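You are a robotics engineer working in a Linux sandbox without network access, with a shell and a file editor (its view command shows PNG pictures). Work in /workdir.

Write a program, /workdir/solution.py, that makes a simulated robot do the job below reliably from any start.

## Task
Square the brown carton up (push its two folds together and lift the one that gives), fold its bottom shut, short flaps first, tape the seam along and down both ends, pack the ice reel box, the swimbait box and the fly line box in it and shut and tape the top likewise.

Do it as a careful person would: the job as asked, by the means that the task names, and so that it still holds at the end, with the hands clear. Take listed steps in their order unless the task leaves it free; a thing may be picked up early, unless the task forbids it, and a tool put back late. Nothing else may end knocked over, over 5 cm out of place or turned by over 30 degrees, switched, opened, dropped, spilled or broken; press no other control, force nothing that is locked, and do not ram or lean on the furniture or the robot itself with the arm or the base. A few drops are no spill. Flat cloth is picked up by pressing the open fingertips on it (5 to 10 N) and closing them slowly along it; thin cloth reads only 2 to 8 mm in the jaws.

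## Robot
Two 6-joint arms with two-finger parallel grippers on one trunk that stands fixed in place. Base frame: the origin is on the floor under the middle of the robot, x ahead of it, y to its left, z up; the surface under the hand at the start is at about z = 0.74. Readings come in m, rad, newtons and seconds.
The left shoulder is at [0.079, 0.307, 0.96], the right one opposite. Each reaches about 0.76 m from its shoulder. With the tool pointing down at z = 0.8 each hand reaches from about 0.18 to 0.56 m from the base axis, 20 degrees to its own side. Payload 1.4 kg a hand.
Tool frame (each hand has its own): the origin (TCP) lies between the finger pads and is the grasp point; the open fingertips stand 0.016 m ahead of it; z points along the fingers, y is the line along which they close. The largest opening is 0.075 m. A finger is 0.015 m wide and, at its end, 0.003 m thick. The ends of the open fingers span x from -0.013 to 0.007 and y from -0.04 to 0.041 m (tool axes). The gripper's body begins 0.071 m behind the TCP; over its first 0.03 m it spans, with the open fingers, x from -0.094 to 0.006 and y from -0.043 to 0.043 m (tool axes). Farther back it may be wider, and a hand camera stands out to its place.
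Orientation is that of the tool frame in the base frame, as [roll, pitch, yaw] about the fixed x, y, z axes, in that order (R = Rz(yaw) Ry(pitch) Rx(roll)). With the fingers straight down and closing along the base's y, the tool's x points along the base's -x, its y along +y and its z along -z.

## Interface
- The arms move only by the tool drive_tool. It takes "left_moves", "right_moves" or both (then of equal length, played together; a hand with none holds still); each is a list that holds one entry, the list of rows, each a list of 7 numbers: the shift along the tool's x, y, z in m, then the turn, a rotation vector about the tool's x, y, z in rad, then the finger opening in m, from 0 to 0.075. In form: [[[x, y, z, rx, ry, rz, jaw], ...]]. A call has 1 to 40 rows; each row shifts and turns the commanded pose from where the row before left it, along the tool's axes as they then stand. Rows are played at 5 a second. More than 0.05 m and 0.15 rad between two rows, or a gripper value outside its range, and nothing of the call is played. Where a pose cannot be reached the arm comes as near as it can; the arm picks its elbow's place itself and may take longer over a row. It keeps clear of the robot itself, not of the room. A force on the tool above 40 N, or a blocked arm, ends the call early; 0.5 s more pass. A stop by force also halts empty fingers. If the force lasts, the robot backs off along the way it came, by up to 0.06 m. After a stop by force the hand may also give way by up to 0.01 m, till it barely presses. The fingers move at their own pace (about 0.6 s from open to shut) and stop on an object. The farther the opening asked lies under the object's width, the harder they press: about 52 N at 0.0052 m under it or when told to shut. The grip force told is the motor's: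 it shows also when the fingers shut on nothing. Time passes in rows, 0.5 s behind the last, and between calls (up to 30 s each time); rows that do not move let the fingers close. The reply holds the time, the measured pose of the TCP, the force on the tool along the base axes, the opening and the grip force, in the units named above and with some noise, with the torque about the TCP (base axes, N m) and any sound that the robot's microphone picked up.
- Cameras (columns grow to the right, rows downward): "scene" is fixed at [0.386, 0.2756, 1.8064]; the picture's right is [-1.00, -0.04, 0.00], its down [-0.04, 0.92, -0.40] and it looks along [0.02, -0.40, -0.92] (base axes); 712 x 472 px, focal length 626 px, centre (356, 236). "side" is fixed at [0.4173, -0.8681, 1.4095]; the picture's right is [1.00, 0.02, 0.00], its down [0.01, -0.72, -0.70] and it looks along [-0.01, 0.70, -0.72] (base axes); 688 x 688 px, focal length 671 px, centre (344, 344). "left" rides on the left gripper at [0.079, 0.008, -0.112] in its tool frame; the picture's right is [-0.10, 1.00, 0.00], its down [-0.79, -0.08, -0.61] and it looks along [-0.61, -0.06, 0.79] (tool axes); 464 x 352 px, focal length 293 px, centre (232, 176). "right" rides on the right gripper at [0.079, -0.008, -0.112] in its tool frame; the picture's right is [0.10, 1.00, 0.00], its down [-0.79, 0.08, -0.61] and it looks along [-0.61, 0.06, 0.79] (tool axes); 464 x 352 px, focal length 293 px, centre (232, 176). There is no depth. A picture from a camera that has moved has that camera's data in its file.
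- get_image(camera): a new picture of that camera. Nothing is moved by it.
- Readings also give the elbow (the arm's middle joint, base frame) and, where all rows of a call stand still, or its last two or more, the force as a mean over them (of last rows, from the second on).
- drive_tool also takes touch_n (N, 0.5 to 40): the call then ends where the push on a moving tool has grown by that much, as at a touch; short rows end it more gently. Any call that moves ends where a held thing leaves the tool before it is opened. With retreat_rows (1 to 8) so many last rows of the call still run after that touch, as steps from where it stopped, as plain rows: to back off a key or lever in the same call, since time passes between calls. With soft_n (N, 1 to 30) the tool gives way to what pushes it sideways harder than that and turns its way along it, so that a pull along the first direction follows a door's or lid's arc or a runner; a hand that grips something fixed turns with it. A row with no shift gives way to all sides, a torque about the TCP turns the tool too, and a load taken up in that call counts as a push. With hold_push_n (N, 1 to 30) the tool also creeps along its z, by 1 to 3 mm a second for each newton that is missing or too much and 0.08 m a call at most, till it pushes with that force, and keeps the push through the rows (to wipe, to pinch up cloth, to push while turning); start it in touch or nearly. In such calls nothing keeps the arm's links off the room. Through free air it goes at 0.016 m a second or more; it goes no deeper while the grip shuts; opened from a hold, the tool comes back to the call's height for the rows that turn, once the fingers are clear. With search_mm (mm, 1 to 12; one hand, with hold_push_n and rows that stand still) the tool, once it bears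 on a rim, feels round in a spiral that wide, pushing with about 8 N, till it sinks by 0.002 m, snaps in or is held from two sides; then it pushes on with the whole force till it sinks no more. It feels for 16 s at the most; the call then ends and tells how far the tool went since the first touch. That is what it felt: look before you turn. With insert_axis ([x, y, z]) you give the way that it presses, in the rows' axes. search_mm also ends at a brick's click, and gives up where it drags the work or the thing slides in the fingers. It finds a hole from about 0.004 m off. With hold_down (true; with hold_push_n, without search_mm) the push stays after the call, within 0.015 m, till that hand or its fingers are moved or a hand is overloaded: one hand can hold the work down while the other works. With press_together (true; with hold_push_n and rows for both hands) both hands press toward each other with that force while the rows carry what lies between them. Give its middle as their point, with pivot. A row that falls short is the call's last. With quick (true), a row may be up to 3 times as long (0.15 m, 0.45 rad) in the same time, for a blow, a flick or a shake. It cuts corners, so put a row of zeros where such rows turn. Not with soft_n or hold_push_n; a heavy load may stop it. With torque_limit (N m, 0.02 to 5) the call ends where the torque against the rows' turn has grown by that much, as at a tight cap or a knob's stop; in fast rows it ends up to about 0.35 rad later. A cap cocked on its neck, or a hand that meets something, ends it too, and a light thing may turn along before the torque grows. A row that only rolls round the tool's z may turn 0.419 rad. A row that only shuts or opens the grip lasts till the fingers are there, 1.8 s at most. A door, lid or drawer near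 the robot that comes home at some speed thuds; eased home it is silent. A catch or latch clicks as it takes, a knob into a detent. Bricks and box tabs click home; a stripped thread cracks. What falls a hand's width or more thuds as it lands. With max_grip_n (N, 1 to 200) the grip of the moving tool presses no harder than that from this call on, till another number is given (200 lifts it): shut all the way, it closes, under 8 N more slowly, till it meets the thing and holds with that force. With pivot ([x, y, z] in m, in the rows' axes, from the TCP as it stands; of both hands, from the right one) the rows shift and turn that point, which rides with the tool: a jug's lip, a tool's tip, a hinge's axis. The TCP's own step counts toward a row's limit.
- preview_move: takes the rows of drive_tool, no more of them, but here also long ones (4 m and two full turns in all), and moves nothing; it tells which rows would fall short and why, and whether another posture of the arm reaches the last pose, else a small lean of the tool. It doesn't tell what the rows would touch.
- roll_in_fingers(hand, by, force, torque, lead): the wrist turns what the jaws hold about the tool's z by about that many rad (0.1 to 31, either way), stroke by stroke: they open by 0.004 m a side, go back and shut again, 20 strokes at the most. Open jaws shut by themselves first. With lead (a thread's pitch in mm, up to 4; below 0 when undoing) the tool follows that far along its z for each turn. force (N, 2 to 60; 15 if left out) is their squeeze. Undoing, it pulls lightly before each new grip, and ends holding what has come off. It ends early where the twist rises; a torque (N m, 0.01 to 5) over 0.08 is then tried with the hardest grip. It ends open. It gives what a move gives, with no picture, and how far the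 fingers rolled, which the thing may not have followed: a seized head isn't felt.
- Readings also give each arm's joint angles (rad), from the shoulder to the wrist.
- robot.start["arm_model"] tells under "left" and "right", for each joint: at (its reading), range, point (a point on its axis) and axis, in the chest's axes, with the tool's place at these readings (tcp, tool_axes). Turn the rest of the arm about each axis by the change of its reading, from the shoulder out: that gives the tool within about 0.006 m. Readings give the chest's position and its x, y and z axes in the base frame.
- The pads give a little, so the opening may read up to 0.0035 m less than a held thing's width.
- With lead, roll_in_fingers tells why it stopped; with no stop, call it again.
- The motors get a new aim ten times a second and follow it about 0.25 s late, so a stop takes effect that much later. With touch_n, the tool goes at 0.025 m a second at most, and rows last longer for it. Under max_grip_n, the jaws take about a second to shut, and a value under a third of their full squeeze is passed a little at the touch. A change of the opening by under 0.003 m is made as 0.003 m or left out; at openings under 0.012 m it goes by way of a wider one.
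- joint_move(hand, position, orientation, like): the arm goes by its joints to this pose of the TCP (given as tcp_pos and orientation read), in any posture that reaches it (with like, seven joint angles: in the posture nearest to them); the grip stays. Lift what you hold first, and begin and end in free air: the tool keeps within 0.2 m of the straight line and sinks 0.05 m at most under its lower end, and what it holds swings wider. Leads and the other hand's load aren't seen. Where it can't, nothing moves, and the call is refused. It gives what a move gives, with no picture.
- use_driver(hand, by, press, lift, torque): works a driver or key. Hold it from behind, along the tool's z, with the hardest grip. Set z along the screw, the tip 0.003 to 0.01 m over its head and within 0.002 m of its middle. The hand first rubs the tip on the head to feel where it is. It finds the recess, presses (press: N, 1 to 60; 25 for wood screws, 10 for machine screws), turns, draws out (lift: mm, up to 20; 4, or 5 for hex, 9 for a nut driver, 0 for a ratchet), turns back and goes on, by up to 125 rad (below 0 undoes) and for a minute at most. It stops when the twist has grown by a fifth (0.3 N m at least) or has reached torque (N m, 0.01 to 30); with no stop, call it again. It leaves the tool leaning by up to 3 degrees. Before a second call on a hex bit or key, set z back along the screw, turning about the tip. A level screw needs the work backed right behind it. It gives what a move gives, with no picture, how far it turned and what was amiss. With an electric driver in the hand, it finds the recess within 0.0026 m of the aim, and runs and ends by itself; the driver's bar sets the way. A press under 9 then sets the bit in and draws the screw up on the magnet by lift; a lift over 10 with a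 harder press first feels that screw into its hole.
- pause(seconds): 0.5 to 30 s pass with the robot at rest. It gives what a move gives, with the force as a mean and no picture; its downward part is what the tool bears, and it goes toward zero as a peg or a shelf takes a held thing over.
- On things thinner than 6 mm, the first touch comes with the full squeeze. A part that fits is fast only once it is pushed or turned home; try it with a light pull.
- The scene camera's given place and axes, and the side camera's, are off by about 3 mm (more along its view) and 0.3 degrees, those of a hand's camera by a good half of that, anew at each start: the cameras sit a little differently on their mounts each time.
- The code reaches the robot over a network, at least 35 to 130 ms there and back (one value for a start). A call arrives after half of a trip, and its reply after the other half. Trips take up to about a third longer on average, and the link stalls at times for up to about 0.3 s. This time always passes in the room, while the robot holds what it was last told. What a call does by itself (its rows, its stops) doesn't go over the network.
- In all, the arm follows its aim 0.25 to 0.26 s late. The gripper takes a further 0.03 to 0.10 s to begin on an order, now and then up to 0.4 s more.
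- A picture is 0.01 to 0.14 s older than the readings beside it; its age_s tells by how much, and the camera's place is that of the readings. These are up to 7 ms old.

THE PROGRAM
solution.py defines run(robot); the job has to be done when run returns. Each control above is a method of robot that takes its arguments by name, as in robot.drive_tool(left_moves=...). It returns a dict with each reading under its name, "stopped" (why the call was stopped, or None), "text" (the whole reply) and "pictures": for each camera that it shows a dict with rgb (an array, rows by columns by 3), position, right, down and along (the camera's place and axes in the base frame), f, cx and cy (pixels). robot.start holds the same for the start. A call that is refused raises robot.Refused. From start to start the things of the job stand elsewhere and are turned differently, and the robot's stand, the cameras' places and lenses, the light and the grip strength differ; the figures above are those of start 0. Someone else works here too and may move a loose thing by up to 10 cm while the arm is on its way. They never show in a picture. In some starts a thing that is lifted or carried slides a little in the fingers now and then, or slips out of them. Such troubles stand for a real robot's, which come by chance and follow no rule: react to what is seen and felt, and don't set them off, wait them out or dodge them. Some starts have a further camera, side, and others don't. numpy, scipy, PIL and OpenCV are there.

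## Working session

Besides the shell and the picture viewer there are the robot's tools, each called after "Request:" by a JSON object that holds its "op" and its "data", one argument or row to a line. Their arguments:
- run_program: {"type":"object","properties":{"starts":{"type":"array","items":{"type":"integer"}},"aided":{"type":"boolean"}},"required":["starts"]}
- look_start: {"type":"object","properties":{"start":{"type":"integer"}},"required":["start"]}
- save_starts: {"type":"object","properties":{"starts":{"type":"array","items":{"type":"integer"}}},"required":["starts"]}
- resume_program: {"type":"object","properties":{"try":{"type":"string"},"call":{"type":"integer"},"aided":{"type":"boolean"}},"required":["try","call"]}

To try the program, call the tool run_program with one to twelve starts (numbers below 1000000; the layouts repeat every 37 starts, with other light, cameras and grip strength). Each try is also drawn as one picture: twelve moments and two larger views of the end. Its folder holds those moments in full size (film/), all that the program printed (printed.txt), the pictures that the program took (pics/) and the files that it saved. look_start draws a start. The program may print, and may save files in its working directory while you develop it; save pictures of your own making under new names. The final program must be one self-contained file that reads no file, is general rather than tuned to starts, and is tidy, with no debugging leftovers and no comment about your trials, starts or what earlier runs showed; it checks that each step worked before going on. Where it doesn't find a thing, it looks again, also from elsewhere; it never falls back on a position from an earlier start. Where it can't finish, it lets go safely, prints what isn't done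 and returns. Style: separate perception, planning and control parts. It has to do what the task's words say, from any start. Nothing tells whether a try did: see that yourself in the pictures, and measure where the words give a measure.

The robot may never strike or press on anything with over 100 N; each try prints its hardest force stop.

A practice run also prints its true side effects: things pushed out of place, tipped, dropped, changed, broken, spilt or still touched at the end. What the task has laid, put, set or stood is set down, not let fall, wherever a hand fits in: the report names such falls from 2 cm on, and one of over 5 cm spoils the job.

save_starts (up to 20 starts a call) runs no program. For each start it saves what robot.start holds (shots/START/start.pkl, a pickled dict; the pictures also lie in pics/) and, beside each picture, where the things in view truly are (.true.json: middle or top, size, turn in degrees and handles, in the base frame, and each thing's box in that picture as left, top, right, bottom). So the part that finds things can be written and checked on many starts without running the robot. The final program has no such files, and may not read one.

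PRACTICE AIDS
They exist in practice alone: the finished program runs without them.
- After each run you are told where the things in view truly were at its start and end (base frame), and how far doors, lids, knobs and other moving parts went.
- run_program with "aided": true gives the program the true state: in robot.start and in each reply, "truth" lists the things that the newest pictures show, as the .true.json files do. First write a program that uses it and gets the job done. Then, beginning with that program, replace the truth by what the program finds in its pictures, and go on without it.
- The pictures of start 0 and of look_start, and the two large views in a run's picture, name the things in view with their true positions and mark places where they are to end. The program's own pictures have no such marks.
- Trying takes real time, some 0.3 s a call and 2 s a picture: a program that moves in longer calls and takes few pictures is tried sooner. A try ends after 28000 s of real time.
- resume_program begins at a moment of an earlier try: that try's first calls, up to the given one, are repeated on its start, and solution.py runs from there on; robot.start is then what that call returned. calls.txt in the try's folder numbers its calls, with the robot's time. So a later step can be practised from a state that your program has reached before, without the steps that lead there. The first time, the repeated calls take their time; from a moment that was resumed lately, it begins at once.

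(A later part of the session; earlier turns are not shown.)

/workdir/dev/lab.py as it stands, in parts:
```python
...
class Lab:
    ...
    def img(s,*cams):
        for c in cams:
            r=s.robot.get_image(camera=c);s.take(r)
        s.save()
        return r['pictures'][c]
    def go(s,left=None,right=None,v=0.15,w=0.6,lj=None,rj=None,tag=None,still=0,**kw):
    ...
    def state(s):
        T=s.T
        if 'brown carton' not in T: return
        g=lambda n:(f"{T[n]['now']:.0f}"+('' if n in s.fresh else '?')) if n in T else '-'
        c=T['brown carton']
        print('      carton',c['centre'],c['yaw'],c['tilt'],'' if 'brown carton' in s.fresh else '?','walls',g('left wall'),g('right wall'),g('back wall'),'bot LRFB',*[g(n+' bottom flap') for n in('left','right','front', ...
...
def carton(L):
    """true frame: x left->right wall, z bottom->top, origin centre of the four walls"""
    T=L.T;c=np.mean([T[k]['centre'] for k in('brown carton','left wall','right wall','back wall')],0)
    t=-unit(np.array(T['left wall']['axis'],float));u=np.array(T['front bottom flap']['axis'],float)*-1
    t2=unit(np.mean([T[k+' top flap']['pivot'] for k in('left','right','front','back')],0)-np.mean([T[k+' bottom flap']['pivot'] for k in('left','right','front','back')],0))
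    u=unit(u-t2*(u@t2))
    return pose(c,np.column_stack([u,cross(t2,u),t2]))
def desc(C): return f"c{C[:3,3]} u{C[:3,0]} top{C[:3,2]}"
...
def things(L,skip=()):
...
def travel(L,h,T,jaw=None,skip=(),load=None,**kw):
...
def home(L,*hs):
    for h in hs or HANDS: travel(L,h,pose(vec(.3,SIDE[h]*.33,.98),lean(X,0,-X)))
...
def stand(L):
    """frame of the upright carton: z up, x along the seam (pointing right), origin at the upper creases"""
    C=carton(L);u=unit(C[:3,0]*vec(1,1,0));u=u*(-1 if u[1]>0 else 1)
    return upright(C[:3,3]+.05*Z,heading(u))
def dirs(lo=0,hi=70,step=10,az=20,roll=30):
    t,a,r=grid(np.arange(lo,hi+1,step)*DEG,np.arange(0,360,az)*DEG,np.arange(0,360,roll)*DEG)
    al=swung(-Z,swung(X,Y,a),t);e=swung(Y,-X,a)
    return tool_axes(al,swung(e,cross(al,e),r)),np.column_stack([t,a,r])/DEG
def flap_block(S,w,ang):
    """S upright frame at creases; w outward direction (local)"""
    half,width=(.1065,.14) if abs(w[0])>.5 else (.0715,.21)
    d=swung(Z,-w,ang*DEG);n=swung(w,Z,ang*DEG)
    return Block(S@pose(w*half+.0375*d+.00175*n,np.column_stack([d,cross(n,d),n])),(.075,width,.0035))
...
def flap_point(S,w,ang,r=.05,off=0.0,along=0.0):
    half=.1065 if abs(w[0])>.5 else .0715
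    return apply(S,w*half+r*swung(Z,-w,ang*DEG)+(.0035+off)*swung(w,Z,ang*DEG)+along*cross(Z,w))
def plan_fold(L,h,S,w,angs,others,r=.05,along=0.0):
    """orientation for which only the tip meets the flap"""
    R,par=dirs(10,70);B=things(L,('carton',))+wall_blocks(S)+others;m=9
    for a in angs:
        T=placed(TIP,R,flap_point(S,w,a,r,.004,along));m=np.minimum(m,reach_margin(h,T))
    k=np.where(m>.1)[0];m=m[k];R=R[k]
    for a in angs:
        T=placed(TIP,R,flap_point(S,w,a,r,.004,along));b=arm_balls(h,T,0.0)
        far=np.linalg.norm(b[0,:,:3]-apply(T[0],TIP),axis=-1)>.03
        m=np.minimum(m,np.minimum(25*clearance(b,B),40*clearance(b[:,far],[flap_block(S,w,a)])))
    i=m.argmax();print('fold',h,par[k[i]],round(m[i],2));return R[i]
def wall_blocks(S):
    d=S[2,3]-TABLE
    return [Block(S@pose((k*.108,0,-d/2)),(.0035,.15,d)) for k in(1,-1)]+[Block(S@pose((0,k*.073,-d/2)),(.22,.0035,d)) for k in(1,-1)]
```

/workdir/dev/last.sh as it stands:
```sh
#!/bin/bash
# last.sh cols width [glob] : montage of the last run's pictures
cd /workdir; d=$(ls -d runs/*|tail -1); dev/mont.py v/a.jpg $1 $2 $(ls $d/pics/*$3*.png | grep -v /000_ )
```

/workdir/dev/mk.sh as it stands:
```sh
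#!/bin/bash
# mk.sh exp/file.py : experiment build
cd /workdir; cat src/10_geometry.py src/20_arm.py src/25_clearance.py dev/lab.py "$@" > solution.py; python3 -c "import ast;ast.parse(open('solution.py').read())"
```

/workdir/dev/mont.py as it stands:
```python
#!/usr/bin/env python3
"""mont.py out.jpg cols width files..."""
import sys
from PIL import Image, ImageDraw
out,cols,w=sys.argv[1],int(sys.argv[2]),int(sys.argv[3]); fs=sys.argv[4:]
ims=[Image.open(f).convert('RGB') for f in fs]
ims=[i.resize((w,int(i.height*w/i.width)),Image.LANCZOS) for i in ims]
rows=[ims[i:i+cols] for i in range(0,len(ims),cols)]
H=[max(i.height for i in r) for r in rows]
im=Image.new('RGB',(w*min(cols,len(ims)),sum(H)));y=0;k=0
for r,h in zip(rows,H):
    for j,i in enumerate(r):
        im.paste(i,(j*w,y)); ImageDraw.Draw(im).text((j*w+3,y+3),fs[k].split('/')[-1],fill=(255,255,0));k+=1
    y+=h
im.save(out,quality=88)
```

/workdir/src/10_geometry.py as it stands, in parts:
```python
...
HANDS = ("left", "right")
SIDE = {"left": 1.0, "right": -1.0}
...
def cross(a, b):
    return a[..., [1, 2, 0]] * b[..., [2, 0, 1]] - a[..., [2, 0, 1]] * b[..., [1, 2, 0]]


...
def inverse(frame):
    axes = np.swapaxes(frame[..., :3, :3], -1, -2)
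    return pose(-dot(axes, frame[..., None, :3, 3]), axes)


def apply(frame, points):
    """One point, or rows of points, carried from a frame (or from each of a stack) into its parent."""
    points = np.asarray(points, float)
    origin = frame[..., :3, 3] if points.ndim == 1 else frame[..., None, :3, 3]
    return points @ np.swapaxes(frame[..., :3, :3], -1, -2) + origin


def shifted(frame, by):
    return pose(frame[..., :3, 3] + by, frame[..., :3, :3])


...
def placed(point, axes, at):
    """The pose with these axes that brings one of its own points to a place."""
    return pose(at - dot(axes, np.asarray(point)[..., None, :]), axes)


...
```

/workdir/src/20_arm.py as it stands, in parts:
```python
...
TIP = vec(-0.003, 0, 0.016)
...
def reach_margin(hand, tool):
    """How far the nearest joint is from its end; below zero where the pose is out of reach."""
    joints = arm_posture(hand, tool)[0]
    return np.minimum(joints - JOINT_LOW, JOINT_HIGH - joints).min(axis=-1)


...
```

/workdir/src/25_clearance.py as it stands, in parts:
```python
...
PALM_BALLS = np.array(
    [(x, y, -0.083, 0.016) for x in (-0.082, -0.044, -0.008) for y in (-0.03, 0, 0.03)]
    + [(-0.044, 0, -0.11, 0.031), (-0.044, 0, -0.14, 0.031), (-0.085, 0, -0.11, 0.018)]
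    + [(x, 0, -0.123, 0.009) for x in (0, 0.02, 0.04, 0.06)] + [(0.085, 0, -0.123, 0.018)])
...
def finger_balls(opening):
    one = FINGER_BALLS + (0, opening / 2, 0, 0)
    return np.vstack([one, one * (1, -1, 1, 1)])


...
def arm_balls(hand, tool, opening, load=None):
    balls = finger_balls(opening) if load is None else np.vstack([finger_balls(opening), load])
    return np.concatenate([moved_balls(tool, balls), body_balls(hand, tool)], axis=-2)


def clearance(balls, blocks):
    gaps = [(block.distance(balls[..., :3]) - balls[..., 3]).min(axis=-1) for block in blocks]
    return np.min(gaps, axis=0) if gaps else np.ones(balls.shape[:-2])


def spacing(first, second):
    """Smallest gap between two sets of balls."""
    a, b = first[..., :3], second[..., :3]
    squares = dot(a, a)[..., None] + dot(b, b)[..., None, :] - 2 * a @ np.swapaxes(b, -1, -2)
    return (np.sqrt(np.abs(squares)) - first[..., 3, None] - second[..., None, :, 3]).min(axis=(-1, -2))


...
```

Request:
{"op": "resume_program", "data": {
  "try": "018_start5",
  "call": 38,
  "aided": true
}}

```text
start 5: the program ran to its end; ended at 124 s after 32 calls; force stops 0; side effects: none; picture: runs/020_start5/film.png
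truly, at the start (base frame, m): brown carton middle [0.411, -0.037, 0.742], turned -76.0 degrees; ice reel box middle [0.404, 0.22, 0.76], turned -75.0 degrees; brown carton inside top [0.367, -0.048, 0.818], turned -76.0 degrees; swimbait box middle [0.392, 0.356, 0.755], turned 152.0 degrees; fly line box middle [0.561, 0.262, 0.757], turned 23.0 degrees; brown carton left bottom flap middle [0.32, -0.024, 0.748], turned to 0.0 degrees (shut 90.0, open 0.0); brown carton front bottom flap middle [0.325, -0.059, 0.742], turned to 0.0 degrees (shut 90.0, open 0.0); brown carton left wall middle [0.402, -0.003, 0.748], turned to 2.0 degrees (shut 90.0, open 0.0); brown carton back bottom flap middle [0.362, -0.205, 0.751], turned to 0.0 degrees (shut 90.0, open 0.0); brown carton left top flap middle [0.484, 0.018, 0.748], turned to 0.0 degrees (shut 90.0, open 0.0); brown carton back wall middle [0.448, -0.183, 0.751], turned to 178.0 degrees (shut 90.0, open 0.0); brown carton right bottom flap middle [0.374, -0.238, 0.744], turned to -0.0 degrees (shut 90.0, open 0.0); brown carton front top flap middle [0.497, -0.015, 0.742], turned to 0.0 degrees (shut 90.0, open 0.0); brown carton right wall middle [0.456, -0.217, 0.744], turned to 2.0 degrees (shut 90.0, open 0.0); brown carton back top flap middle [0.534, -0.161, 0.751], turned to 0.0 degrees (shut 90.0, open 0.0); brown carton right top flap middle [0.539, -0.196, 0.744], turned to -0.0 degrees (shut 90.0, open 0.0)
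truly, at the end (base frame, m): brown carton middle [0.42, -0.137, 0.866], turned -39.0 degrees; ice reel box middle [0.404, 0.22, 0.76], turned -75.0 degrees; swimbait box middle [0.392, 0.356, 0.755], turned 152.0 degrees; fly line box middle [0.561, 0.262, 0.757], turned 23.0 degrees; brown carton front bottom flap middle [0.421, -0.136, 0.955], turned to 1.4 degrees (shut 90.0, open 0.0); red tape gun middle [0.412, -0.398, 0.769], turned 10.0 degrees; brown carton front top flap middle [0.421, -0.137, 0.778], turned to 0.6 degrees (shut 90.0, open 0.0); brown carton right bottom flap middle [0.571, -0.166, 0.951], turned to 1.3 degrees (shut 90.0, open 0.0); brown carton left bottom flap middle [0.399, -0.026, 0.951], turned to 0.9 degrees (shut 90.0, open 0.0); brown carton right wall middle [0.572, -0.167, 0.866], turned to 70.7 degrees (shut 90.0, open 0.0); brown carton left wall middle [0.398, -0.025, 0.866], turned to 70.7 degrees (shut 90.0, open 0.0); brown carton back bottom flap middle [0.55, -0.055, 0.955], turned to 0.1 degrees (shut 90.0, open 0.0); brown carton right top flap middle [0.572, -0.167, 0.782], turned to 0.3 degrees (shut 90.0, open 0.0); brown carton left top flap middle [0.399, -0.026, 0.782], turned to 1.0 degrees (shut 90.0, open 0.0); brown carton back wall middle [0.55, -0.055, 0.866], turned to 109.3 degrees (shut 90.0, open 0.0); brown carton back top flap middle [0.549, -0.056, 0.778], turned to 1.7 degrees (shut 90.0, open 0.0)
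truly, parts that move: brown carton left bottom flap turns from 90 (shut) to 0 (open) degrees: 0 at the start, 0 to 1.6 on the way, 0.9 at the end; brown carton front bottom flap turns from 90 (shut) to 0 (open) degrees: 0 at the start, 0 to 3.7 on the way, 1.4 at the end; brown carton left wall turns from 90 (shut) to 0 (open) degrees: 2 at the start, 2 to 94.3 on the way, 70.7 at the end; brown carton back bottom flap turns from 90 (shut) to 0 (open) degrees: 0 at the start, 0 to 0.2 on the way, 0.1 at the end; brown carton left top flap turns from 90 (shut) to 0 (open) degrees: 0 at the start, 0 to 1.1 on the way, 1 at the end; brown carton back wall turns from 90 (shut) to 0 (open) degrees: 178 at the start, 85.7 to 178 on the way, 109.3 at the end; brown carton right bottom flap turns from 90 (shut) to 0 (open) degrees: -0 at the start, -5.4 to 1.4 on the way, 1.3 at the end; brown carton front top flap turns from 90 (shut) to 0 (open) degrees: 0 at the start, 0 to 0.6 on the way, 0.6 at the end
 [0.279, -0.005, 0.91] -110.0 91  walls 88 88 92 bot LRFB 1 -5 0 0 top 1 -0 0 -0
c[ 0.35  -0.034  0.909] u[-0.34  -0.93   0.138] top[-0.057 -0.126 -0.99 ]
c[ 0.353 -0.026  0.869] u[-0.328 -0.944  0.02 ] top[-0.008 -0.018 -1.   ]
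moved t=85.7 | r p[ 0.466 -0.188  0.97 ] e[-2.5 -2.4  0.3] 0.7d F[-2.2, -0.1, -0.9] g0.003
      carton [0.363, -0.115, 0.87] -60.0 88  walls 86 86 94 bot LRFB 1 0 0 0 top 1 -0 0 -0
c[ 0.432 -0.082  0.873] u[ 0.491 -0.871  0.033] top[ 0.049 -0.01  -0.999]
off t=89.6 | r p[ 0.468 -0.186  1.025] e[ 0.4 -0.4 -0.4] 0.1d F[-0.6, 0.0, -1.0] g0.04
      carton [0.368, -0.117, 0.866] -60.0 90  walls 86 86 94 bot LRFB 1 1 0 0 top 1 -0 1 0
c[ 0.437 -0.083  0.866] u[ 0.51 -0.86  0.  ] top[ 0.  0. -1.]
fold left [ 50. 300. 270.] 0.67
left20 t=97.7 | l p[0.38  0.01  0.971] e[-2.8  1.1 -1.3] 0.4d F[-0.6, 1.0, 0.2] g0.0
      carton [0.375, -0.139, 0.866] -57.0 90  walls 86 86 94 bot LRFB 2 1 0 0 top 1 -0? 1 0
left45 t=99.3 | l p[ 0.389 -0.005  0.96 ] e[-3.3  1.6 -1.9] 0.6d F[-0.9, 2.1, 0.0] g0.0
      carton [0.384, -0.157, 0.866] -56.0 90  walls 85 85 95 bot LRFB 2 1 0 0 top 1 -0? 1 0
left70 t=101.0 | l p[ 0.397 -0.018  0.944] e[-2.   0.7 -0.2] 0.4d F[-0.3, 0.9, 0.1] g0.0
      carton [0.391, -0.17, 0.866] -55.0 90  walls 85 85 95 bot LRFB 2 1 0 0 top 1 -0 1 0
left90 t=102.6 | l p[ 0.4   -0.021  0.928] e[-0.7  0.6  0.9] 0.2d F[0.0, -0.5, 0.0] g0.0
      carton [0.393, -0.174, 0.866] -55.0 90  walls 85 85 95 bot LRFB 2 1 0 0 top 1 -0 1 0
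left20 t=105.1 | l p[0.383 0.008 0.972] e[ 0.7 -1.3 -0.6] 0.5d F[0.8, 0.2, -0.6] g0.0
      carton [0.393, -0.174, 0.866] -55.0 90  walls 85 85 95 bot LRFB 2 1 0 0 top 1 -0 1 0
fold right [ 40.  80. 330.] 0.21
right90 t=114.3 | r p[ 0.466 -0.141  0.935] e[4.6 1.7 4.2] 2.1d F[0.5, -0.1, 5.0] g0.0
      carton [0.437, -0.105, 0.892] -41.0 102  walls 70 70 110 bot LRFB 1 1 4 0 top 1 0 1 6
right105 t=116.1 | r p[ 0.461 -0.142  0.921] e[-0.   0.6  3.6] 0.7d F[-0.9, 0.8, 0.6] g0.0
      carton [0.439, -0.101, 0.899] -41.0 105  walls 69 69 111 bot LRFB 1 1 2 0 top 1 0 1 2
right120 t=117.7 | r p[ 0.463 -0.145  0.909] e[-0.1  0.9  3.8] 0.5d F[-0.8, 0.3, 0.6] g0.0
      carton [0.44, -0.099, 0.901] -41.0 106  walls 69 69 111 bot LRFB 1 1 2 0 top 1 0 1 2
right20 t=120.7 | r p[ 0.48  -0.175  0.976] e[ 0.3 -2.   0.9] 0.5d F[-1.9, -0.1, 0.1] g0.0
      carton [0.425, -0.121, 0.881] -41.0 96  walls 70 70 110 bot LRFB 1 1 2 0 top 1 0 1 2
      carton [0.42, -0.137, 0.866] -39.0 90  walls 71 71 109 bot LRFB 1 1 1 0 top 1 0 1 2?
```

```bash
cd /workdir; head -c 1700 $(ls -d runs/*|tail -1)/printed.txt; dev/last.sh 4 400
```

```text
c[ 0.364 -0.032  0.916] u[-0.431 -0.902  0.   ] top[0. 0. 1.]
(np.float64(0.3293220739320042), 'right', (np.float64(1.0), np.float64(0.0), np.float64(0.0)), np.float64(45.0), np.int64(-1))
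grip t=76.5 | r p[ 0.306 -0.125  0.966] e[ 0.9 -1.1  0.8] 0.1d F[0.0, 0.1, -0.2] g0.003
      carton [0.293, 0.002, 0.866] -114.0 90  walls 92 92 88 bot LRFB 1 1 0 0 top 1 -0 0 -0
c[ 0.364 -0.028  0.866] u[-0.411 -0.912  0.   ] top[ 0.  0. -1.] 19.2
lifted t=79.5 | r p[ 0.304 -0.126  1.025] e[-1.4 -2.5 -0.6] 0.9d F[-0.7, -0.5, -1.2] g0.0031
      carton [0.279, -0.005, 0.91] -110.0 91  walls 88 88 92 bot LRFB 1 -5 0 0 top 1 -0 0 -0
c[ 0.35  -0.034  0.909] u[-0.34  -0.93   0.138] top[-0.057 -0.126 -0.99 ]
c[ 0.353 -0.026  0.869] u[-0.328 -0.944  0.02 ] top[-0.008 -0.018 -1.   ]
moved t=85.7 | r p[ 0.466 -0.188  0.97 ] e[-2.5 -2.4  0.3] 0.7d F[-2.2, -0.1, -0.9] g0.003
      carton [0.363, -0.115, 0.87] -60.0 88  walls 86 86 94 bot LRFB 1 0 0 0 top 1 -0 0 -0
c[ 0.432 -0.082  0.873] u[ 0.491 -0.871  0.033] top[ 0.049 -0.01  -0.999]
off t=89.6 | r p[ 0.468 -0.186  1.025] e[ 0.4 -0.4 -0.4] 0.1d F[-0.6, 0.0, -1.0] g0.04
      carton [0.368, -0.117, 0.866] -60.0 90  walls 86 86 94 bot LRFB 1 1 0 0 top 1 -0 1 0
c[ 0.437 -0.083  0.866] u[ 0.51 -0.86  0.  ] top[ 0.  0. -1.]
fold left [ 50. 300. 270.] 0.67
left20 t=97.7 | l p[0.38  0.01  0.971] e[-2.8  1.1 -1.3] 0.4d F[-0.6, 1.0, 0.2] g0.0
      carton [0.375, -0.139, 0.866] -57.0 90  walls 86 86 94 bot LRFB 2 1 0 0 top 1 -0? 1 0
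left45 t=99.3 | l p[ 0.389 -0.005  0.96 ] e[-3.3  1.6 -1.9] 0.6d F[-0.9, 2.1, 0.0] g0.0
      carton [0.384, -0.157, 0.866] -56.0 90  walls 85 85 95 bot LRFB 2 1 0 0 top 1 -0? 1 0
left70 t=101.0 | l p[ 0.397 -0.018  0.944]
```

View /workdir/v/a.jpg

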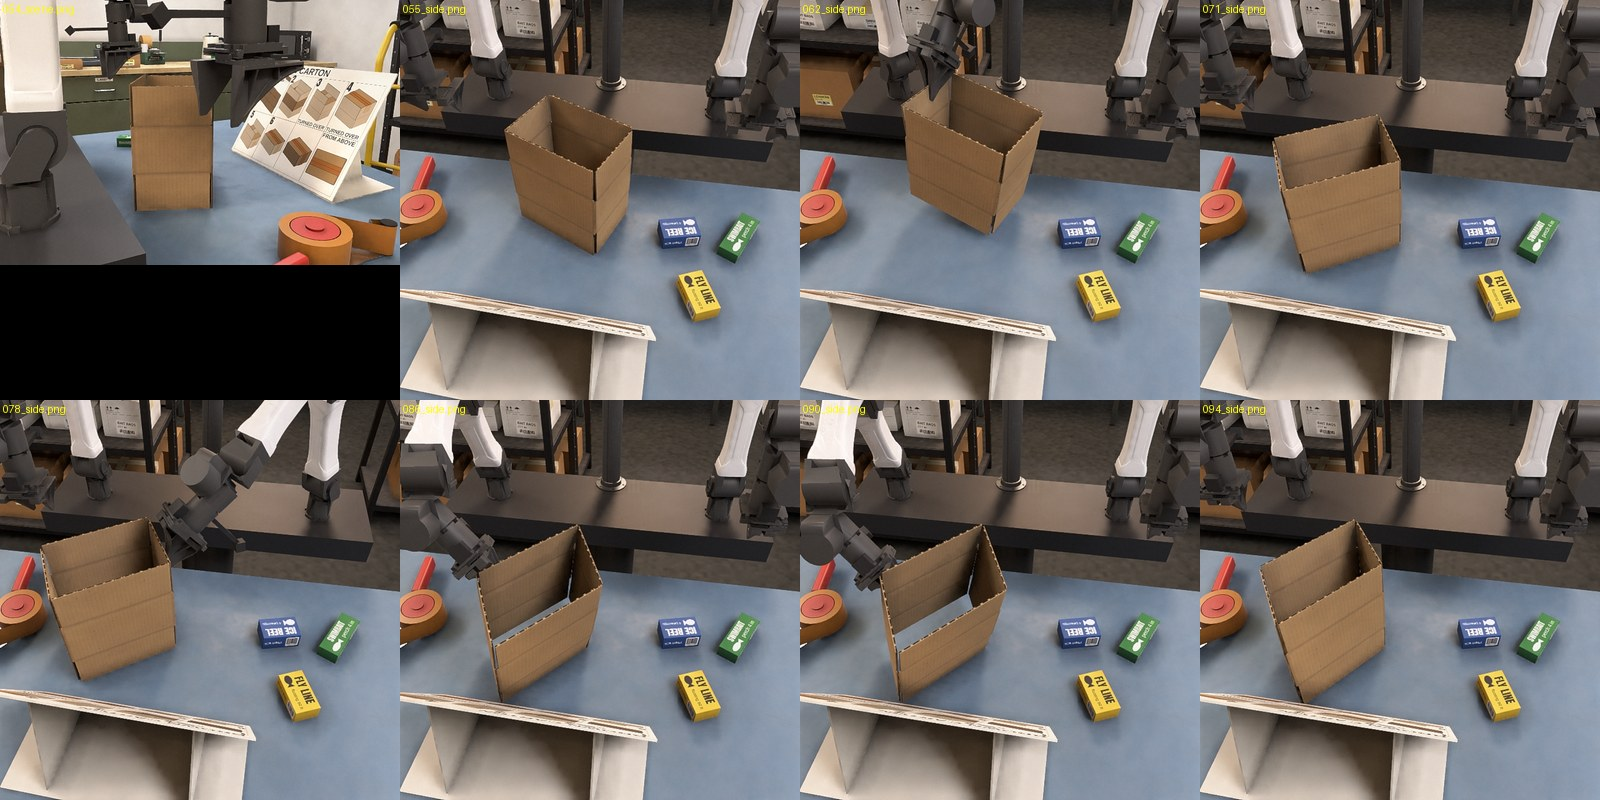

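```bash
cd /workdir
grep -n -B3 -A1 get_image runs/020*/calls.txt | sed -n 18,34p
cat > exp/f2.py <<'EOF'
def run(robot):
    L=Lab(robot);L.img('side');S=stand(L);print(desc(S))
    longs=[flap_block(S,w,0) for w in(Y,-Y)];W={'left':-X,'right':X}
    R={h:plan_fold(L,h,S,W[h],(0,30,60,90,115),longs,r=.055) for h in HANDS}
    P=lambda h,a,off=0:placed(TIP,R[h],flap_point(S,W[h],a,.055,off))
    for h in HANDS: travel(L,h,P(h,0,.03),0.0)
    for a0,a1 in((0,20),(20,45),(45,70),(70,90),(90,10),(10,105),(105,120),(120,10)):
        L.go(**{h:[P(h,a) for a in np.linspace(a0,a1,7)] for h in HANDS},v=.06,still=3);print(a1,L.r['left_contact_force'],L.r['right_contact_force']);L.state()
        if a1 in(45,90,120):L.img('side')
    L.go(**{h:P(h,0,.03) for h in HANDS});L.state()
    L.img('side');L.state()
EOF
dev/mk.sh exp/f2.py
```

```text
30-30 56.4 s drive_tool
31:31 56.5 s get_image
32-32 57.7 s drive_tool
33:33 57.8 s get_image
34-34 59.5 s drive_tool
35-35 62.6 s drive_tool
36-36 67.0 s drive_tool
37:37 67.2 s get_image
38:38 67.3 s get_image
39:39 67.4 s get_image
40-40 71.1 s drive_tool
41-41 72.5 s drive_tool
42-42 76.5 s drive_tool
43-43 79.5 s drive_tool
44:44 79.7 s get_image
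45-45 81.5 s drive_tool
--
```

```bash
cd /workdir; sed -n 46,54p runs/020*/calls.txt | tr '\n' ';'
```

```text
46 85.7 s drive_tool;47 86.5 s drive_tool;48 88.2 s drive_tool;49 89.6 s drive_tool;50 92.8 s drive_tool;51 92.9 s get_image;52 95.7 s drive_tool;53 97.7 s drive_tool;54 99.3 s drive_tool;
```

Request:
{"op": "resume_program", "data": {
  "try": "020_start5",
  "call": 50,
  "aided": true
}}

```text
start 5: the program ran to its end; ended at 118 s after 16 calls; force stops 0; side effects: none; picture: runs/021_start5/film.png
truly, at the start (base frame, m): brown carton middle [0.411, -0.037, 0.742], turned -76.0 degrees; ice reel box middle [0.404, 0.22, 0.76], turned -75.0 degrees; brown carton inside top [0.367, -0.048, 0.818], turned -76.0 degrees; swimbait box middle [0.392, 0.356, 0.755], turned 152.0 degrees; fly line box middle [0.561, 0.262, 0.757], turned 23.0 degrees; brown carton left bottom flap middle [0.32, -0.024, 0.748], turned to 0.0 degrees (shut 90.0, open 0.0); brown carton front bottom flap middle [0.325, -0.059, 0.742], turned to 0.0 degrees (shut 90.0, open 0.0); brown carton left wall middle [0.402, -0.003, 0.748], turned to 2.0 degrees (shut 90.0, open 0.0); brown carton back bottom flap middle [0.362, -0.205, 0.751], turned to 0.0 degrees (shut 90.0, open 0.0); brown carton left top flap middle [0.484, 0.018, 0.748], turned to 0.0 degrees (shut 90.0, open 0.0); brown carton back wall middle [0.448, -0.183, 0.751], turned to 178.0 degrees (shut 90.0, open 0.0); brown carton right bottom flap middle [0.374, -0.238, 0.744], turned to -0.0 degrees (shut 90.0, open 0.0); brown carton front top flap middle [0.497, -0.015, 0.742], turned to 0.0 degrees (shut 90.0, open 0.0); brown carton right wall middle [0.456, -0.217, 0.744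], turned to 2.0 degrees (shut 90.0, open 0.0); brown carton back top flap middle [0.534, -0.161, 0.751], turned to 0.0 degrees (shut 90.0, open 0.0); brown carton right top flap middle [0.539, -0.196, 0.744], turned to -0.0 degrees (shut 90.0, open 0.0)
truly, at the end (base frame, m): brown carton middle [0.372, -0.119, 0.866], turned -60.0 degrees; ice reel box middle [0.404, 0.22, 0.76], turned -75.0 degrees; swimbait box middle [0.392, 0.356, 0.755], turned 152.0 degrees; fly line box middle [0.561, 0.262, 0.757], turned 23.0 degrees; brown carton right bottom flap middle [0.481, -0.151, 0.934], turned to 57.4 degrees (shut 90.0, open 0.0); brown carton left bottom flap middle [0.399, -0.015, 0.933], turned to 58.3 degrees (shut 90.0, open 0.0); brown carton left wall middle [0.384, 0.014, 0.866], turned to 87.2 degrees (shut 90.0, open 0.0); brown carton right wall middle [0.496, -0.18, 0.866], turned to 87.2 degrees (shut 90.0, open 0.0); brown carton front bottom flap middle [0.371, -0.119, 0.955], turned to -1.5 degrees (shut 90.0, open 0.0); brown carton back bottom flap middle [0.509, -0.047, 0.955], turned to -1.5 degrees (shut 90.0, open 0.0); brown carton back wall middle [0.508, -0.048, 0.866], turned to 92.8 degrees (shut 90.0, open 0.0); brown carton left top flap middle [0.384, 0.013, 0.782], turned to 1.0 degrees (shut 90.0, open 0.0); brown carton right top flap middle [0.496, -0.18, 0.782], turned to -0.0 degrees (shut 90.0, open 0.0); brown carton front top flap middle [0.372, -0.119, 0.778], turned to -0.0 degrees (shut 90.0, open 0.0); brown carton back top flap middle [0.507, -0.048, 0.778], turned to 1.5 degrees (shut 90.0, open 0.0); red tape gun middle [0.412, -0.398, 0.769], turned 10.0 degrees
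truly, parts that move: brown carton left bottom flap turns from 90 (shut) to 0 (open) degrees: 0 at the start, 0 to 111.1 on the way, 58.3 at the end; brown carton front bottom flap turns from 90 (shut) to 0 (open) degrees: 0 at the start, -2.2 to 0.2 on the way, -1.5 at the end; brown carton left wall turns from 90 (shut) to 0 (open) degrees: 2 at the start, 2 to 94.3 on the way, 87.2 at the end; brown carton back bottom flap turns from 90 (shut) to 0 (open) degrees: 0 at the start, -2.5 to 0.2 on the way, -1.5 at the end; brown carton left top flap turns from 90 (shut) to 0 (open) degrees: 0 at the start, 0 to 1.1 on the way, 1 at the end; brown carton back wall turns from 90 (shut) to 0 (open) degrees: 178 at the start, 85.7 to 178 on the way, 92.8 at the end; brown carton right bottom flap turns from 90 (shut) to 0 (open) degrees: -0 at the start, -5.4 to 109.3 on the way, 57.4 at the end; brown carton front top flap turns from 90 (shut) to 0 (open) degrees: 0 at the start, -0.3 to 0.6 on the way, -0 at the end
c[ 0.437 -0.083  0.916] u[ 0.51 -0.86  0.  ] top[0. 0. 1.]
fold left [ 30. 300. 270.] 0.55
fold right [ 30.  60. 300.] 0.27
20 [-3.5, 4.4, -0.4] [3.3, -2.6, 2.1]
      carton [0.369, -0.119, 0.866] -59.0 90  walls 86 86 94 bot LRFB 12 13 0 0 top 1 -0 1 0
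45 [-3.5, 4.7, 1.7] [3.2, -4.4, 2.4]
      carton [0.37, -0.119, 0.866] -59.0 90  walls 86 86 94 bot LRFB 34 37 0 -0 top 1 -0 0 0
70 [-1.1, 3.0, 5.1] [2.1, -4.0, 4.4]
      carton [0.371, -0.119, 0.866] -59.0 90  walls 86 86 94 bot LRFB 60 62 -2 -2 top 1 -0 -0 1
90 [-1.6, 1.8, 3.7] [0.5, -2.3, 3.5]
      carton [0.373, -0.121, 0.866] -60.0 90  walls 87 87 93 bot LRFB 87 82 -2 -2 top 1 -0 -0 2
10 [0.5, -0.9, 0.9] [-1.0, 1.0, 0.0]
      carton [0.372, -0.122, 0.866] -60.0 90  walls 87 87 93 bot LRFB 44 42 -2 -2 top 1 -0 0 1
105 [-0.3, 1.3, 3.9] [-0.1, -0.4, 2.5]
      carton [0.372, -0.12, 0.866] -60.0 90  walls 88 88 92 bot LRFB 99 95 -2 -2 top 1 -0 -0 2
120 [1.9, -1.4, 3.6] [-0.1, -0.1, 3.1]
      carton [0.372, -0.119, 0.866] -60.0 90  walls 87 87 93 bot LRFB 111 109 -2 -2 top 1 -0 -0 2
10 [0.0, -1.8, 0.2] [-2.3, -0.2, -0.2]
      carton [0.372, -0.119, 0.866] -60.0 90  walls 87 87 93 bot LRFB 58 57 -2 -2 top 1 -0 -0 2
      carton [0.372, -0.119, 0.866] -60.0 90  walls 87 87 93 bot LRFB 58 57 -2 -2 top 1 -0 -0 2
      carton [0.372, -0.119, 0.866] -60.0 90  walls 87 87 93 bot LRFB 58 57 -2 -2 top 1 -0 -0 2
```

```bash
cd /workdir; dev/last.sh 3 400
```

```text
(no output)
```

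View /workdir/v/a.jpg

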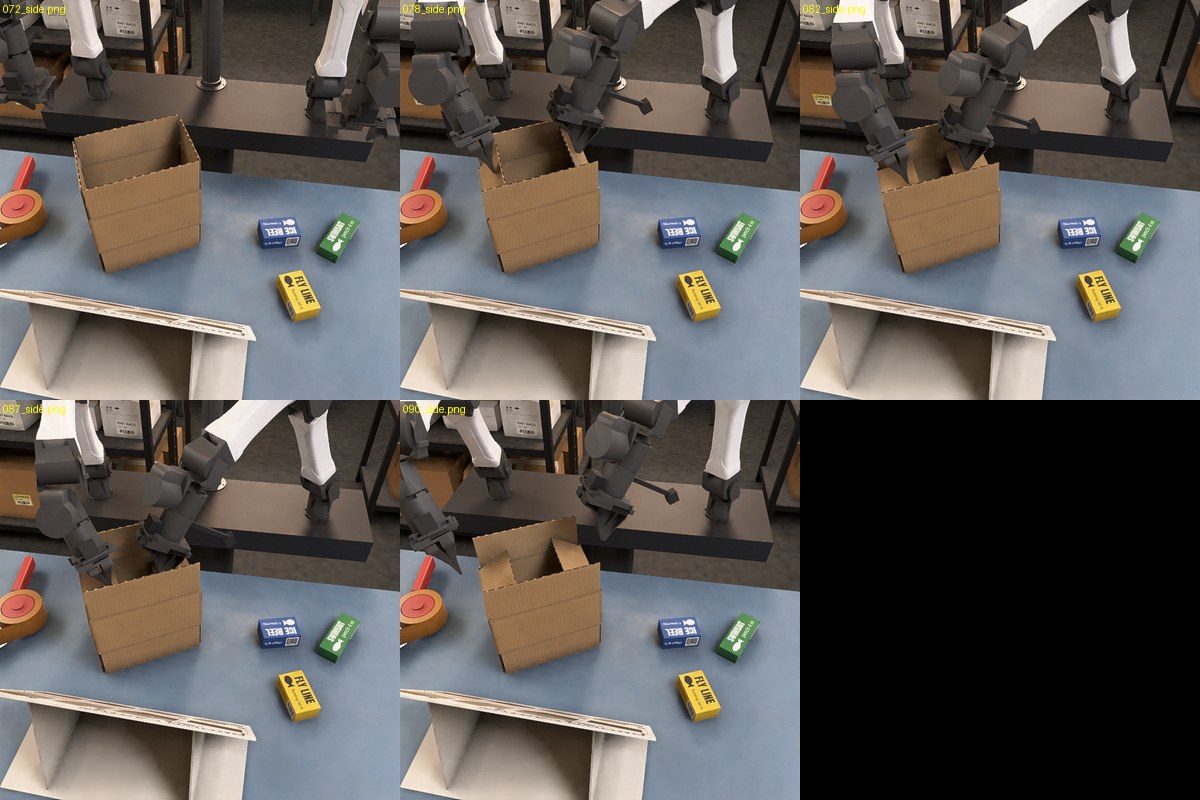

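```bash
cd /workdir
cat > exp/f3.py <<'EOF'
def run(robot):
    L=Lab(robot);L.img('side');S=stand(L);print(desc(S))
    W={'left':Y,'right':-Y}
    R={h:plan_fold(L,h,S,W[h],(0,30,60,85),[flap_block(S,w,58) for w in(X,-X)],r=.055,along=.03) for h in HANDS}
    P=lambda h,a,off=0,al=0:placed(TIP,R[h],flap_point(S,W[h],a,.055,off,al))
    for h in HANDS: travel(L,h,P(h,0,.03),0.0)
    for a0,a1 in((0,15),(15,30),(30,45),(45,60)):
        L.go(**{h:[P(h,a,0,.03*a/60) for a in np.linspace(a0,a1,4)] for h in HANDS},v=.05,still=3);print(a1,L.r['left_contact_force'],L.r['right_contact_force']);L.state()
        if a1 in(30,60):L.img('side')
    L.go(**{h:[P(h,a) for a in(40,20)]+[P(h,0,.03)] for h in HANDS},v=.06);L.state()
    S=stand(L);longs=[flap_block(S,w,0) for w in(Y,-Y)];W={'left':-X,'right':X}
    R={h:plan_fold(L,h,S,W[h],(30,60,90,115,140),longs,r=.04) for h in HANDS}
    P=lambda h,a,off=0,r=.04:placed(TIP,R[h],flap_point(S,W[h],a,r,off))
    for h in HANDS: travel(L,h,P(h,20,.05),0.0)
    for a0,a1 in((20,110),(110,130),(130,150),(150,40)):
        L.go(**{h:[P(h,a) for a in np.linspace(a0,a1,7)] for h in HANDS},v=.06,still=3);print(a1,L.r['left_contact_force'],L.r['right_contact_force']);L.state()
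        if a1 in(150,40):L.img('side')
EOF
dev/mk.sh exp/f3.py;python3 dev/dry.py 021 | cut -c1-150 | grep -v '^c\[' | grep -v '0, 0, 0'; tail -1 runs/021*/calls.txt
```

```text
state 117.3 12
fold left [ 50.  20. 300.] -0.06
fold right [ 50. 340. 240.] 0.23
GOAL MARGIN left -0.3236001065593449
66 117.5 s get_imageno path left 0.01826698034640609 -0.007101585055419795
```

```bash
cd /workdir; python3 - <<'EOF'
s=open('dev/lab.py').read()
s=s.replace("R,par=dirs(10,70);B=things(L,('carton',))+wall_blocks(S)+others;m=9","R,par=dirs(10,70);B=things(L,('carton',))+wall_blocks(S)+others;m=reach_margin(h,placed(TIP,R,flap_point(S,w,angs[0],r,.03,0)))")
s=s.replace("40*clearance(b[:,far],[flap_block(S,w,a)])","0.15+40*clearance(b[:,far],[flap_block(S,w,a)])")
open('dev/lab.py','w').write(s)
EOF
dev/mk.sh exp/f3.py;python3 dev/dry.py 021 | cut -c1-150 | grep -v '^c\[' | grep -v '0, 0, 0'
```

```text
state 117.3 12
fold left [ 30. 300.   0.] -0.11
fold right [ 40. 320. 210.] 0.23
  margin None left 0.1 [-0.609  0.704  0.974  0.981 -0.214  1.956]
  margin None right 0.08 [ 1.104 -0.008  1.435  1.455 -0.683  1.069]
  spacing None 0.035
  spacing None -0.023
  spacing None -0.051
  spacing None -0.052
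  spacing None -0.049
  margin None left 0.1 [-0.609  0.704  0.974  0.981 -0.214  1.956]
  spacing None 0.035
fold left [ 20. 340. 270.] 0.29
fold right [ 10.  20. 180.] 0.22
  margin None left 0.08 [-0.535  0.611  1.03   1.116 -0.135  1.979]
  spacing None 0.006
  margin None right 0.08 [ 0.43   0.383  0.81   1.142  0.023 -1.979]
  spacing None -0.023
  spacing None -0.018
  spacing None -0.0
  spacing None -0.0
```

```bash
cd /workdir; cat >> dev/lab.py <<'EOF'
def pick_pair(opts,jaws=(0,0),K=70,tag=''):
    """opts[h]=(T[steps,n],score[n])"""
    I={};Bl={}
    for h,j in zip(HANDS,jaws):
        T,m=opts[h];o=np.argsort(-m)[:K*4];I[h]=o[np.unique(np.r_[np.arange(min(K//2,len(o))),np.arange(0,len(o),8)])];Bl[h]=arm_balls(h,T[:,I[h]],j)[...,1::2,:]
    sp=np.min([spacing(a[:,None],b[None]) for a,b in zip(Bl['left'],Bl['right'])],0)
    sc=np.minimum(np.minimum.outer(opts['left'][1][I['left']],opts['right'][1][I['right']]),10*(sp-.01))
    i,j=np.unravel_index(sc.argmax(),sc.shape);print('pair',tag,round(sc.max(),2),round(sp[i,j],3),opts['left'][1][I['left'][i]].round(2),opts['right'][1][I['right'][j]].round(2))
    return {'left':I['left'][i],'right':I['right'][j]}
def on_flap(S,w,a,R,r,off=0.0,along=0.0):
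    T=placed(TIP,R,flap_point(S,w,a,r,0,along));fb=flap_block(S,w,a);n=fb.frame[:3,2]
    b=apply(inverse(fb.frame)@T,np.vstack([finger_balls(0),PALM_BALLS])[:,:3]);rad=np.r_[finger_balls(0)[:,3],PALM_BALLS[:,3]]
    over=np.maximum(np.abs(b[...,:2])-fb.half[:2],0);e=rad**2-(over**2).sum(-1)
    pen=np.where(e>0,np.sqrt(np.abs(e))+fb.half[2]-b[...,2],-1).max(-1)
    return shifted(T,(pen+off)[...,None]*n),pen
def plan_folds(L,S,W,keys,others):
    """keys: (angle,r,along)"""
    opts={};RR={};B=things(L,('carton',))+wall_blocks(S)+others
    for h in HANDS:
        R,par=dirs(10,70);kk=[(keys[0][0],keys[0][1],.025,keys[0][2])]+[(a,r,0,al) for a,r,al in keys]
        res=[on_flap(S,W[h],a,R,r,off,al*(np.sign(cross(Z,W[h])@X*-SIDE[h]) or 1)) for a,r,off,al in kk];T=np.array([r[0] for r in res]);pen=np.max([r[1] for r in res],0)
        m=np.minimum(reach_margin(h,T).min(0),.6-30*pen);k=m>.05;T=T[:,k]
        opts[h]=(T,np.minimum(m[k],.15+25*clearance(arm_balls(h,T,0),B).min(0)));RR[h]=(R[k],par[k])
    I=pick_pair(opts);print([RR[h][1][I[h]] for h in HANDS])
    ka=np.array(keys,float)
    def P(h,a,off=0):
        return on_flap(S,W[h],a,RR[h][0][I[h]],np.interp(a,ka[:,0],ka[:,1]),off,np.interp(a,ka[:,0],ka[:,2])*(np.sign(cross(Z,W[h])@X*-SIDE[h]) or 1))[0]
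    return P
EOF
cat > exp/f3.py <<'EOF'
def run(robot):
    L=Lab(robot);L.img('side');S=stand(L);print(desc(S))
    P=plan_folds(L,S,{'left':Y,'right':-Y},[(0,.055,0),(30,.055,.01),(60,.05,.03),(85,.045,.04)],[flap_block(S,w,58) for w in(X,-X)])
    for h in HANDS: travel(L,h,P(h,0,.025),0.0)
    for a0,a1 in((0,15),(15,30),(30,45),(45,60)):
        L.go(**{h:[P(h,a) for a in np.linspace(a0,a1,4)] for h in HANDS},v=.05,still=3);print(a1,L.r['left_contact_force'],L.r['right_contact_force']);L.state()
        if a1 in(30,60):L.img('side')
    L.go(**{h:[P(h,a) for a in(40,20)]+[P(h,0,.025)] for h in HANDS},v=.06);L.state()
    S=stand(L);home(L)
    P=plan_folds(L,S,{'left':-X,'right':X},[(30,.055,0),(90,.05,0),(120,.045,0),(140,.045,0)],[flap_block(S,w,0) for w in(Y,-Y)])
    for h in HANDS: travel(L,h,P(h,30,.045),0.0)
    for a0,a1 in((30,110),(110,130),(130,150),(150,40)):
        L.go(**{h:[P(h,a) for a in np.linspace(a0,a1,7)] for h in HANDS},v=.06,still=3);print(a1,L.r['left_contact_force'],L.r['right_contact_force']);L.state()
        if a1 in(150,40):L.img('side')
EOF
dev/mk.sh exp/f3.py;time python3 dev/dry.py 021 | cut -c1-150 | grep -v '^c\[' | grep -v '0, 0, 0'
```

```text
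state 117.3 12
pair  0.08 0.021 0.08 0.39
[array([ 30., 320., 180.]), array([ 70.,   0., 240.])]
  margin None left 0.08 [-0.357  0.612  0.551  0.831 -0.087 -1.979]
  margin None right 0.08 [ 1.35  -0.503  2.17   0.46  -1.455 -0.501]
  spacing None 0.024
  spacing None -0.002
  spacing None -0.005
  spacing None -0.011
pair  0.3 0.042 0.38 0.3
[array([ 30., 300., 270.]), array([ 20.,  40., 300.])]
  spacing None 0.039
real	0m1.116s
user	0m1.111s
sys	0m0.190s
```

Request:
{"op": "resume_program", "data": {
  "try": "021_start5",
  "call": 66,
  "aided": true
}}

```text
start 5: the program ran to its end; ended at 162 s after 20 calls; force stops 0; side effects: none; picture: runs/022_start5/film.png
truly, at the start (base frame, m): brown carton middle [0.411, -0.037, 0.742], turned -76.0 degrees; ice reel box middle [0.404, 0.22, 0.76], turned -75.0 degrees; brown carton inside top [0.367, -0.048, 0.818], turned -76.0 degrees; swimbait box middle [0.392, 0.356, 0.755], turned 152.0 degrees; fly line box middle [0.561, 0.262, 0.757], turned 23.0 degrees; brown carton left bottom flap middle [0.32, -0.024, 0.748], turned to 0.0 degrees (shut 90.0, open 0.0); brown carton front bottom flap middle [0.325, -0.059, 0.742], turned to 0.0 degrees (shut 90.0, open 0.0); brown carton left wall middle [0.402, -0.003, 0.748], turned to 2.0 degrees (shut 90.0, open 0.0); brown carton back bottom flap middle [0.362, -0.205, 0.751], turned to 0.0 degrees (shut 90.0, open 0.0); brown carton left top flap middle [0.484, 0.018, 0.748], turned to 0.0 degrees (shut 90.0, open 0.0); brown carton back wall middle [0.448, -0.183, 0.751], turned to 178.0 degrees (shut 90.0, open 0.0); brown carton right bottom flap middle [0.374, -0.238, 0.744], turned to -0.0 degrees (shut 90.0, open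 0.0); brown carton front top flap middle [0.497, -0.015, 0.742], turned to 0.0 degrees (shut 90.0, open 0.0); brown carton right wall middle [0.456, -0.217, 0.744], turned to 2.0 degrees (shut 90.0, open 0.0); brown carton back top flap middle [0.534, -0.161, 0.751], turned to 0.0 degrees (shut 90.0, open 0.0); brown carton right top flap middle [0.539, -0.196, 0.744], turned to -0.0 degrees (shut 90.0, open 0.0)
truly, at the end (base frame, m): brown carton middle [0.394, -0.147, 0.866], turned -47.0 degrees; ice reel box middle [0.404, 0.22, 0.76], turned -75.0 degrees; swimbait box middle [0.392, 0.356, 0.755], turned 152.0 degrees; fly line box middle [0.561, 0.262, 0.757], turned 23.0 degrees; brown carton left bottom flap middle [0.399, -0.04, 0.928], turned to 67.5 degrees (shut 90.0, open 0.0); brown carton right bottom flap middle [0.503, -0.152, 0.928], turned to 68.0 degrees (shut 90.0, open 0.0); brown carton front bottom flap middle [0.395, -0.147, 0.955], turned to 1.4 degrees (shut 90.0, open 0.0); brown carton left wall middle [0.376, -0.014, 0.866], turned to 89.2 degrees (shut 90.0, open 0.0); brown carton back bottom flap middle [0.508, -0.045, 0.955], turned to 1.4 degrees (shut 90.0, open 0.0); brown carton right wall middle [0.527, -0.178, 0.866], turned to 89.2 degrees (shut 90.0, open 0.0); brown carton back wall middle [0.509, -0.045, 0.866], turned to 90.8 degrees (shut 90.0, open 0.0); brown carton left top flap middle [0.376, -0.014, 0.782], turned to 1.0 degrees (shut 90.0, open 0.0); brown carton right top flap middle [0.527, -0.178, 0.782], turned to -0.0 degrees (shut 90.0, open 0.0); brown carton front top flap middle [0.395, -0.147, 0.778], turned to 1.2 degrees (shut 90.0, open 0.0); brown carton back top flap middle [0.508, -0.045,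 0.778], turned to 1.3 degrees (shut 90.0, open 0.0); carton leaflet middle [0.727, -0.041, 0.873], turned -91.0 degrees
truly, parts that move: brown carton left bottom flap turns from 90 (shut) to 0 (open) degrees: 0 at the start, 0 to 123.6 on the way, 67.5 at the end; brown carton front bottom flap turns from 90 (shut) to 0 (open) degrees: 0 at the start, -2.2 to 5 on the way, 1.4 at the end; brown carton left wall turns from 90 (shut) to 0 (open) degrees: 2 at the start, 2 to 89.9 on the way, 89.2 at the end; brown carton back bottom flap turns from 90 (shut) to 0 (open) degrees: 0 at the start, -2.5 to 5 on the way, 1.4 at the end; brown carton left top flap turns from 90 (shut) to 0 (open) degrees: 0 at the start, 0 to 1 on the way, 1 at the end; brown carton back wall turns from 90 (shut) to 0 (open) degrees: 178 at the start, 90.1 to 178 on the way, 90.8 at the end; brown carton right bottom flap turns from 90 (shut) to 0 (open) degrees: -0 at the start, -0 to 125.9 on the way, 68 at the end; brown carton front top flap turns from 90 (shut) to 0 (open) degrees: 0 at the start, -0.5 to 1.6 on the way, 1.2 at the end
c[ 0.44  -0.083  0.916] u[ 0.503 -0.865  0.   ] top[0. 0. 1.]
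pair  0.08 0.021 0.08 0.39
[array([ 30., 320., 180.]), array([ 70.,   0., 240.])]
15 [6.1, 2.8, 1.0] [-5.8, -3.8, 1.0]
      carton [0.379, -0.131, 0.866] -55.0 90  walls 90 90 90 bot LRFB 58 58 5 5 top 1 -0 0 1
30 [10.2, 5.8, 2.6] [-8.5, -6.8, 0.6]
      carton [0.39, -0.139, 0.866] -48.0 90  walls 90 90 90 bot LRFB 58 58 5 5 top 1 -0 0 1
45 [14.1, 8.9, 2.7] [-15.7, -8.2, 6.3]
      carton [0.402, -0.14, 0.866] -44.0 90  walls 90 90 90 bot LRFB 58 58 5 5 top 1 -0 -0 4
60 [17.4, 10.4, 5.5] [-20.3, -10.2, 9.7]
      carton [0.42, -0.144, 0.866] -38.0 90  walls 90 90 90 bot LRFB 58 58 5 5 top 1 -0 -0 2
      carton [0.394, -0.148, 0.866] -47.0 90  walls 89 89 91 bot LRFB 58 57 1 1 top 1 -0? 2 1
pair  0.29 0.04 0.35 0.29
[array([ 30., 340., 270.]), array([ 30.,  40., 270.])]
110 [0.8, -2.3, 2.4] [-0.6, 0.3, 2.6]
      carton [0.394, -0.148, 0.866] -47.0 90  walls 89 89 91 bot LRFB 100 96 1 1 top 1 -0 1 1
130 [1.5, -1.3, 3.0] [-2.0, 0.9, 3.7]
      carton [0.394, -0.147, 0.866] -47.0 90  walls 89 89 91 bot LRFB 111 111 1 1 top 1 -0 1 1
150 [1.7, -1.3, 2.3] [-1.9, 2.3, 3.1]
      carton [0.394, -0.147, 0.866] -47.0 90  walls 89 89 91 bot LRFB 124 126 1 1 top 1 -0 1 1
40 [0.3, -1.7, 0.3] [-0.9, 1.1, -0.3]
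      carton [0.394, -0.147, 0.866] -47.0 90  walls 89 89 91 bot LRFB 68 68 1 1 top 1 -0 1 1
```

```bash
cd /workdir; dev/last.sh 3 400
```

```text
(no output)
```

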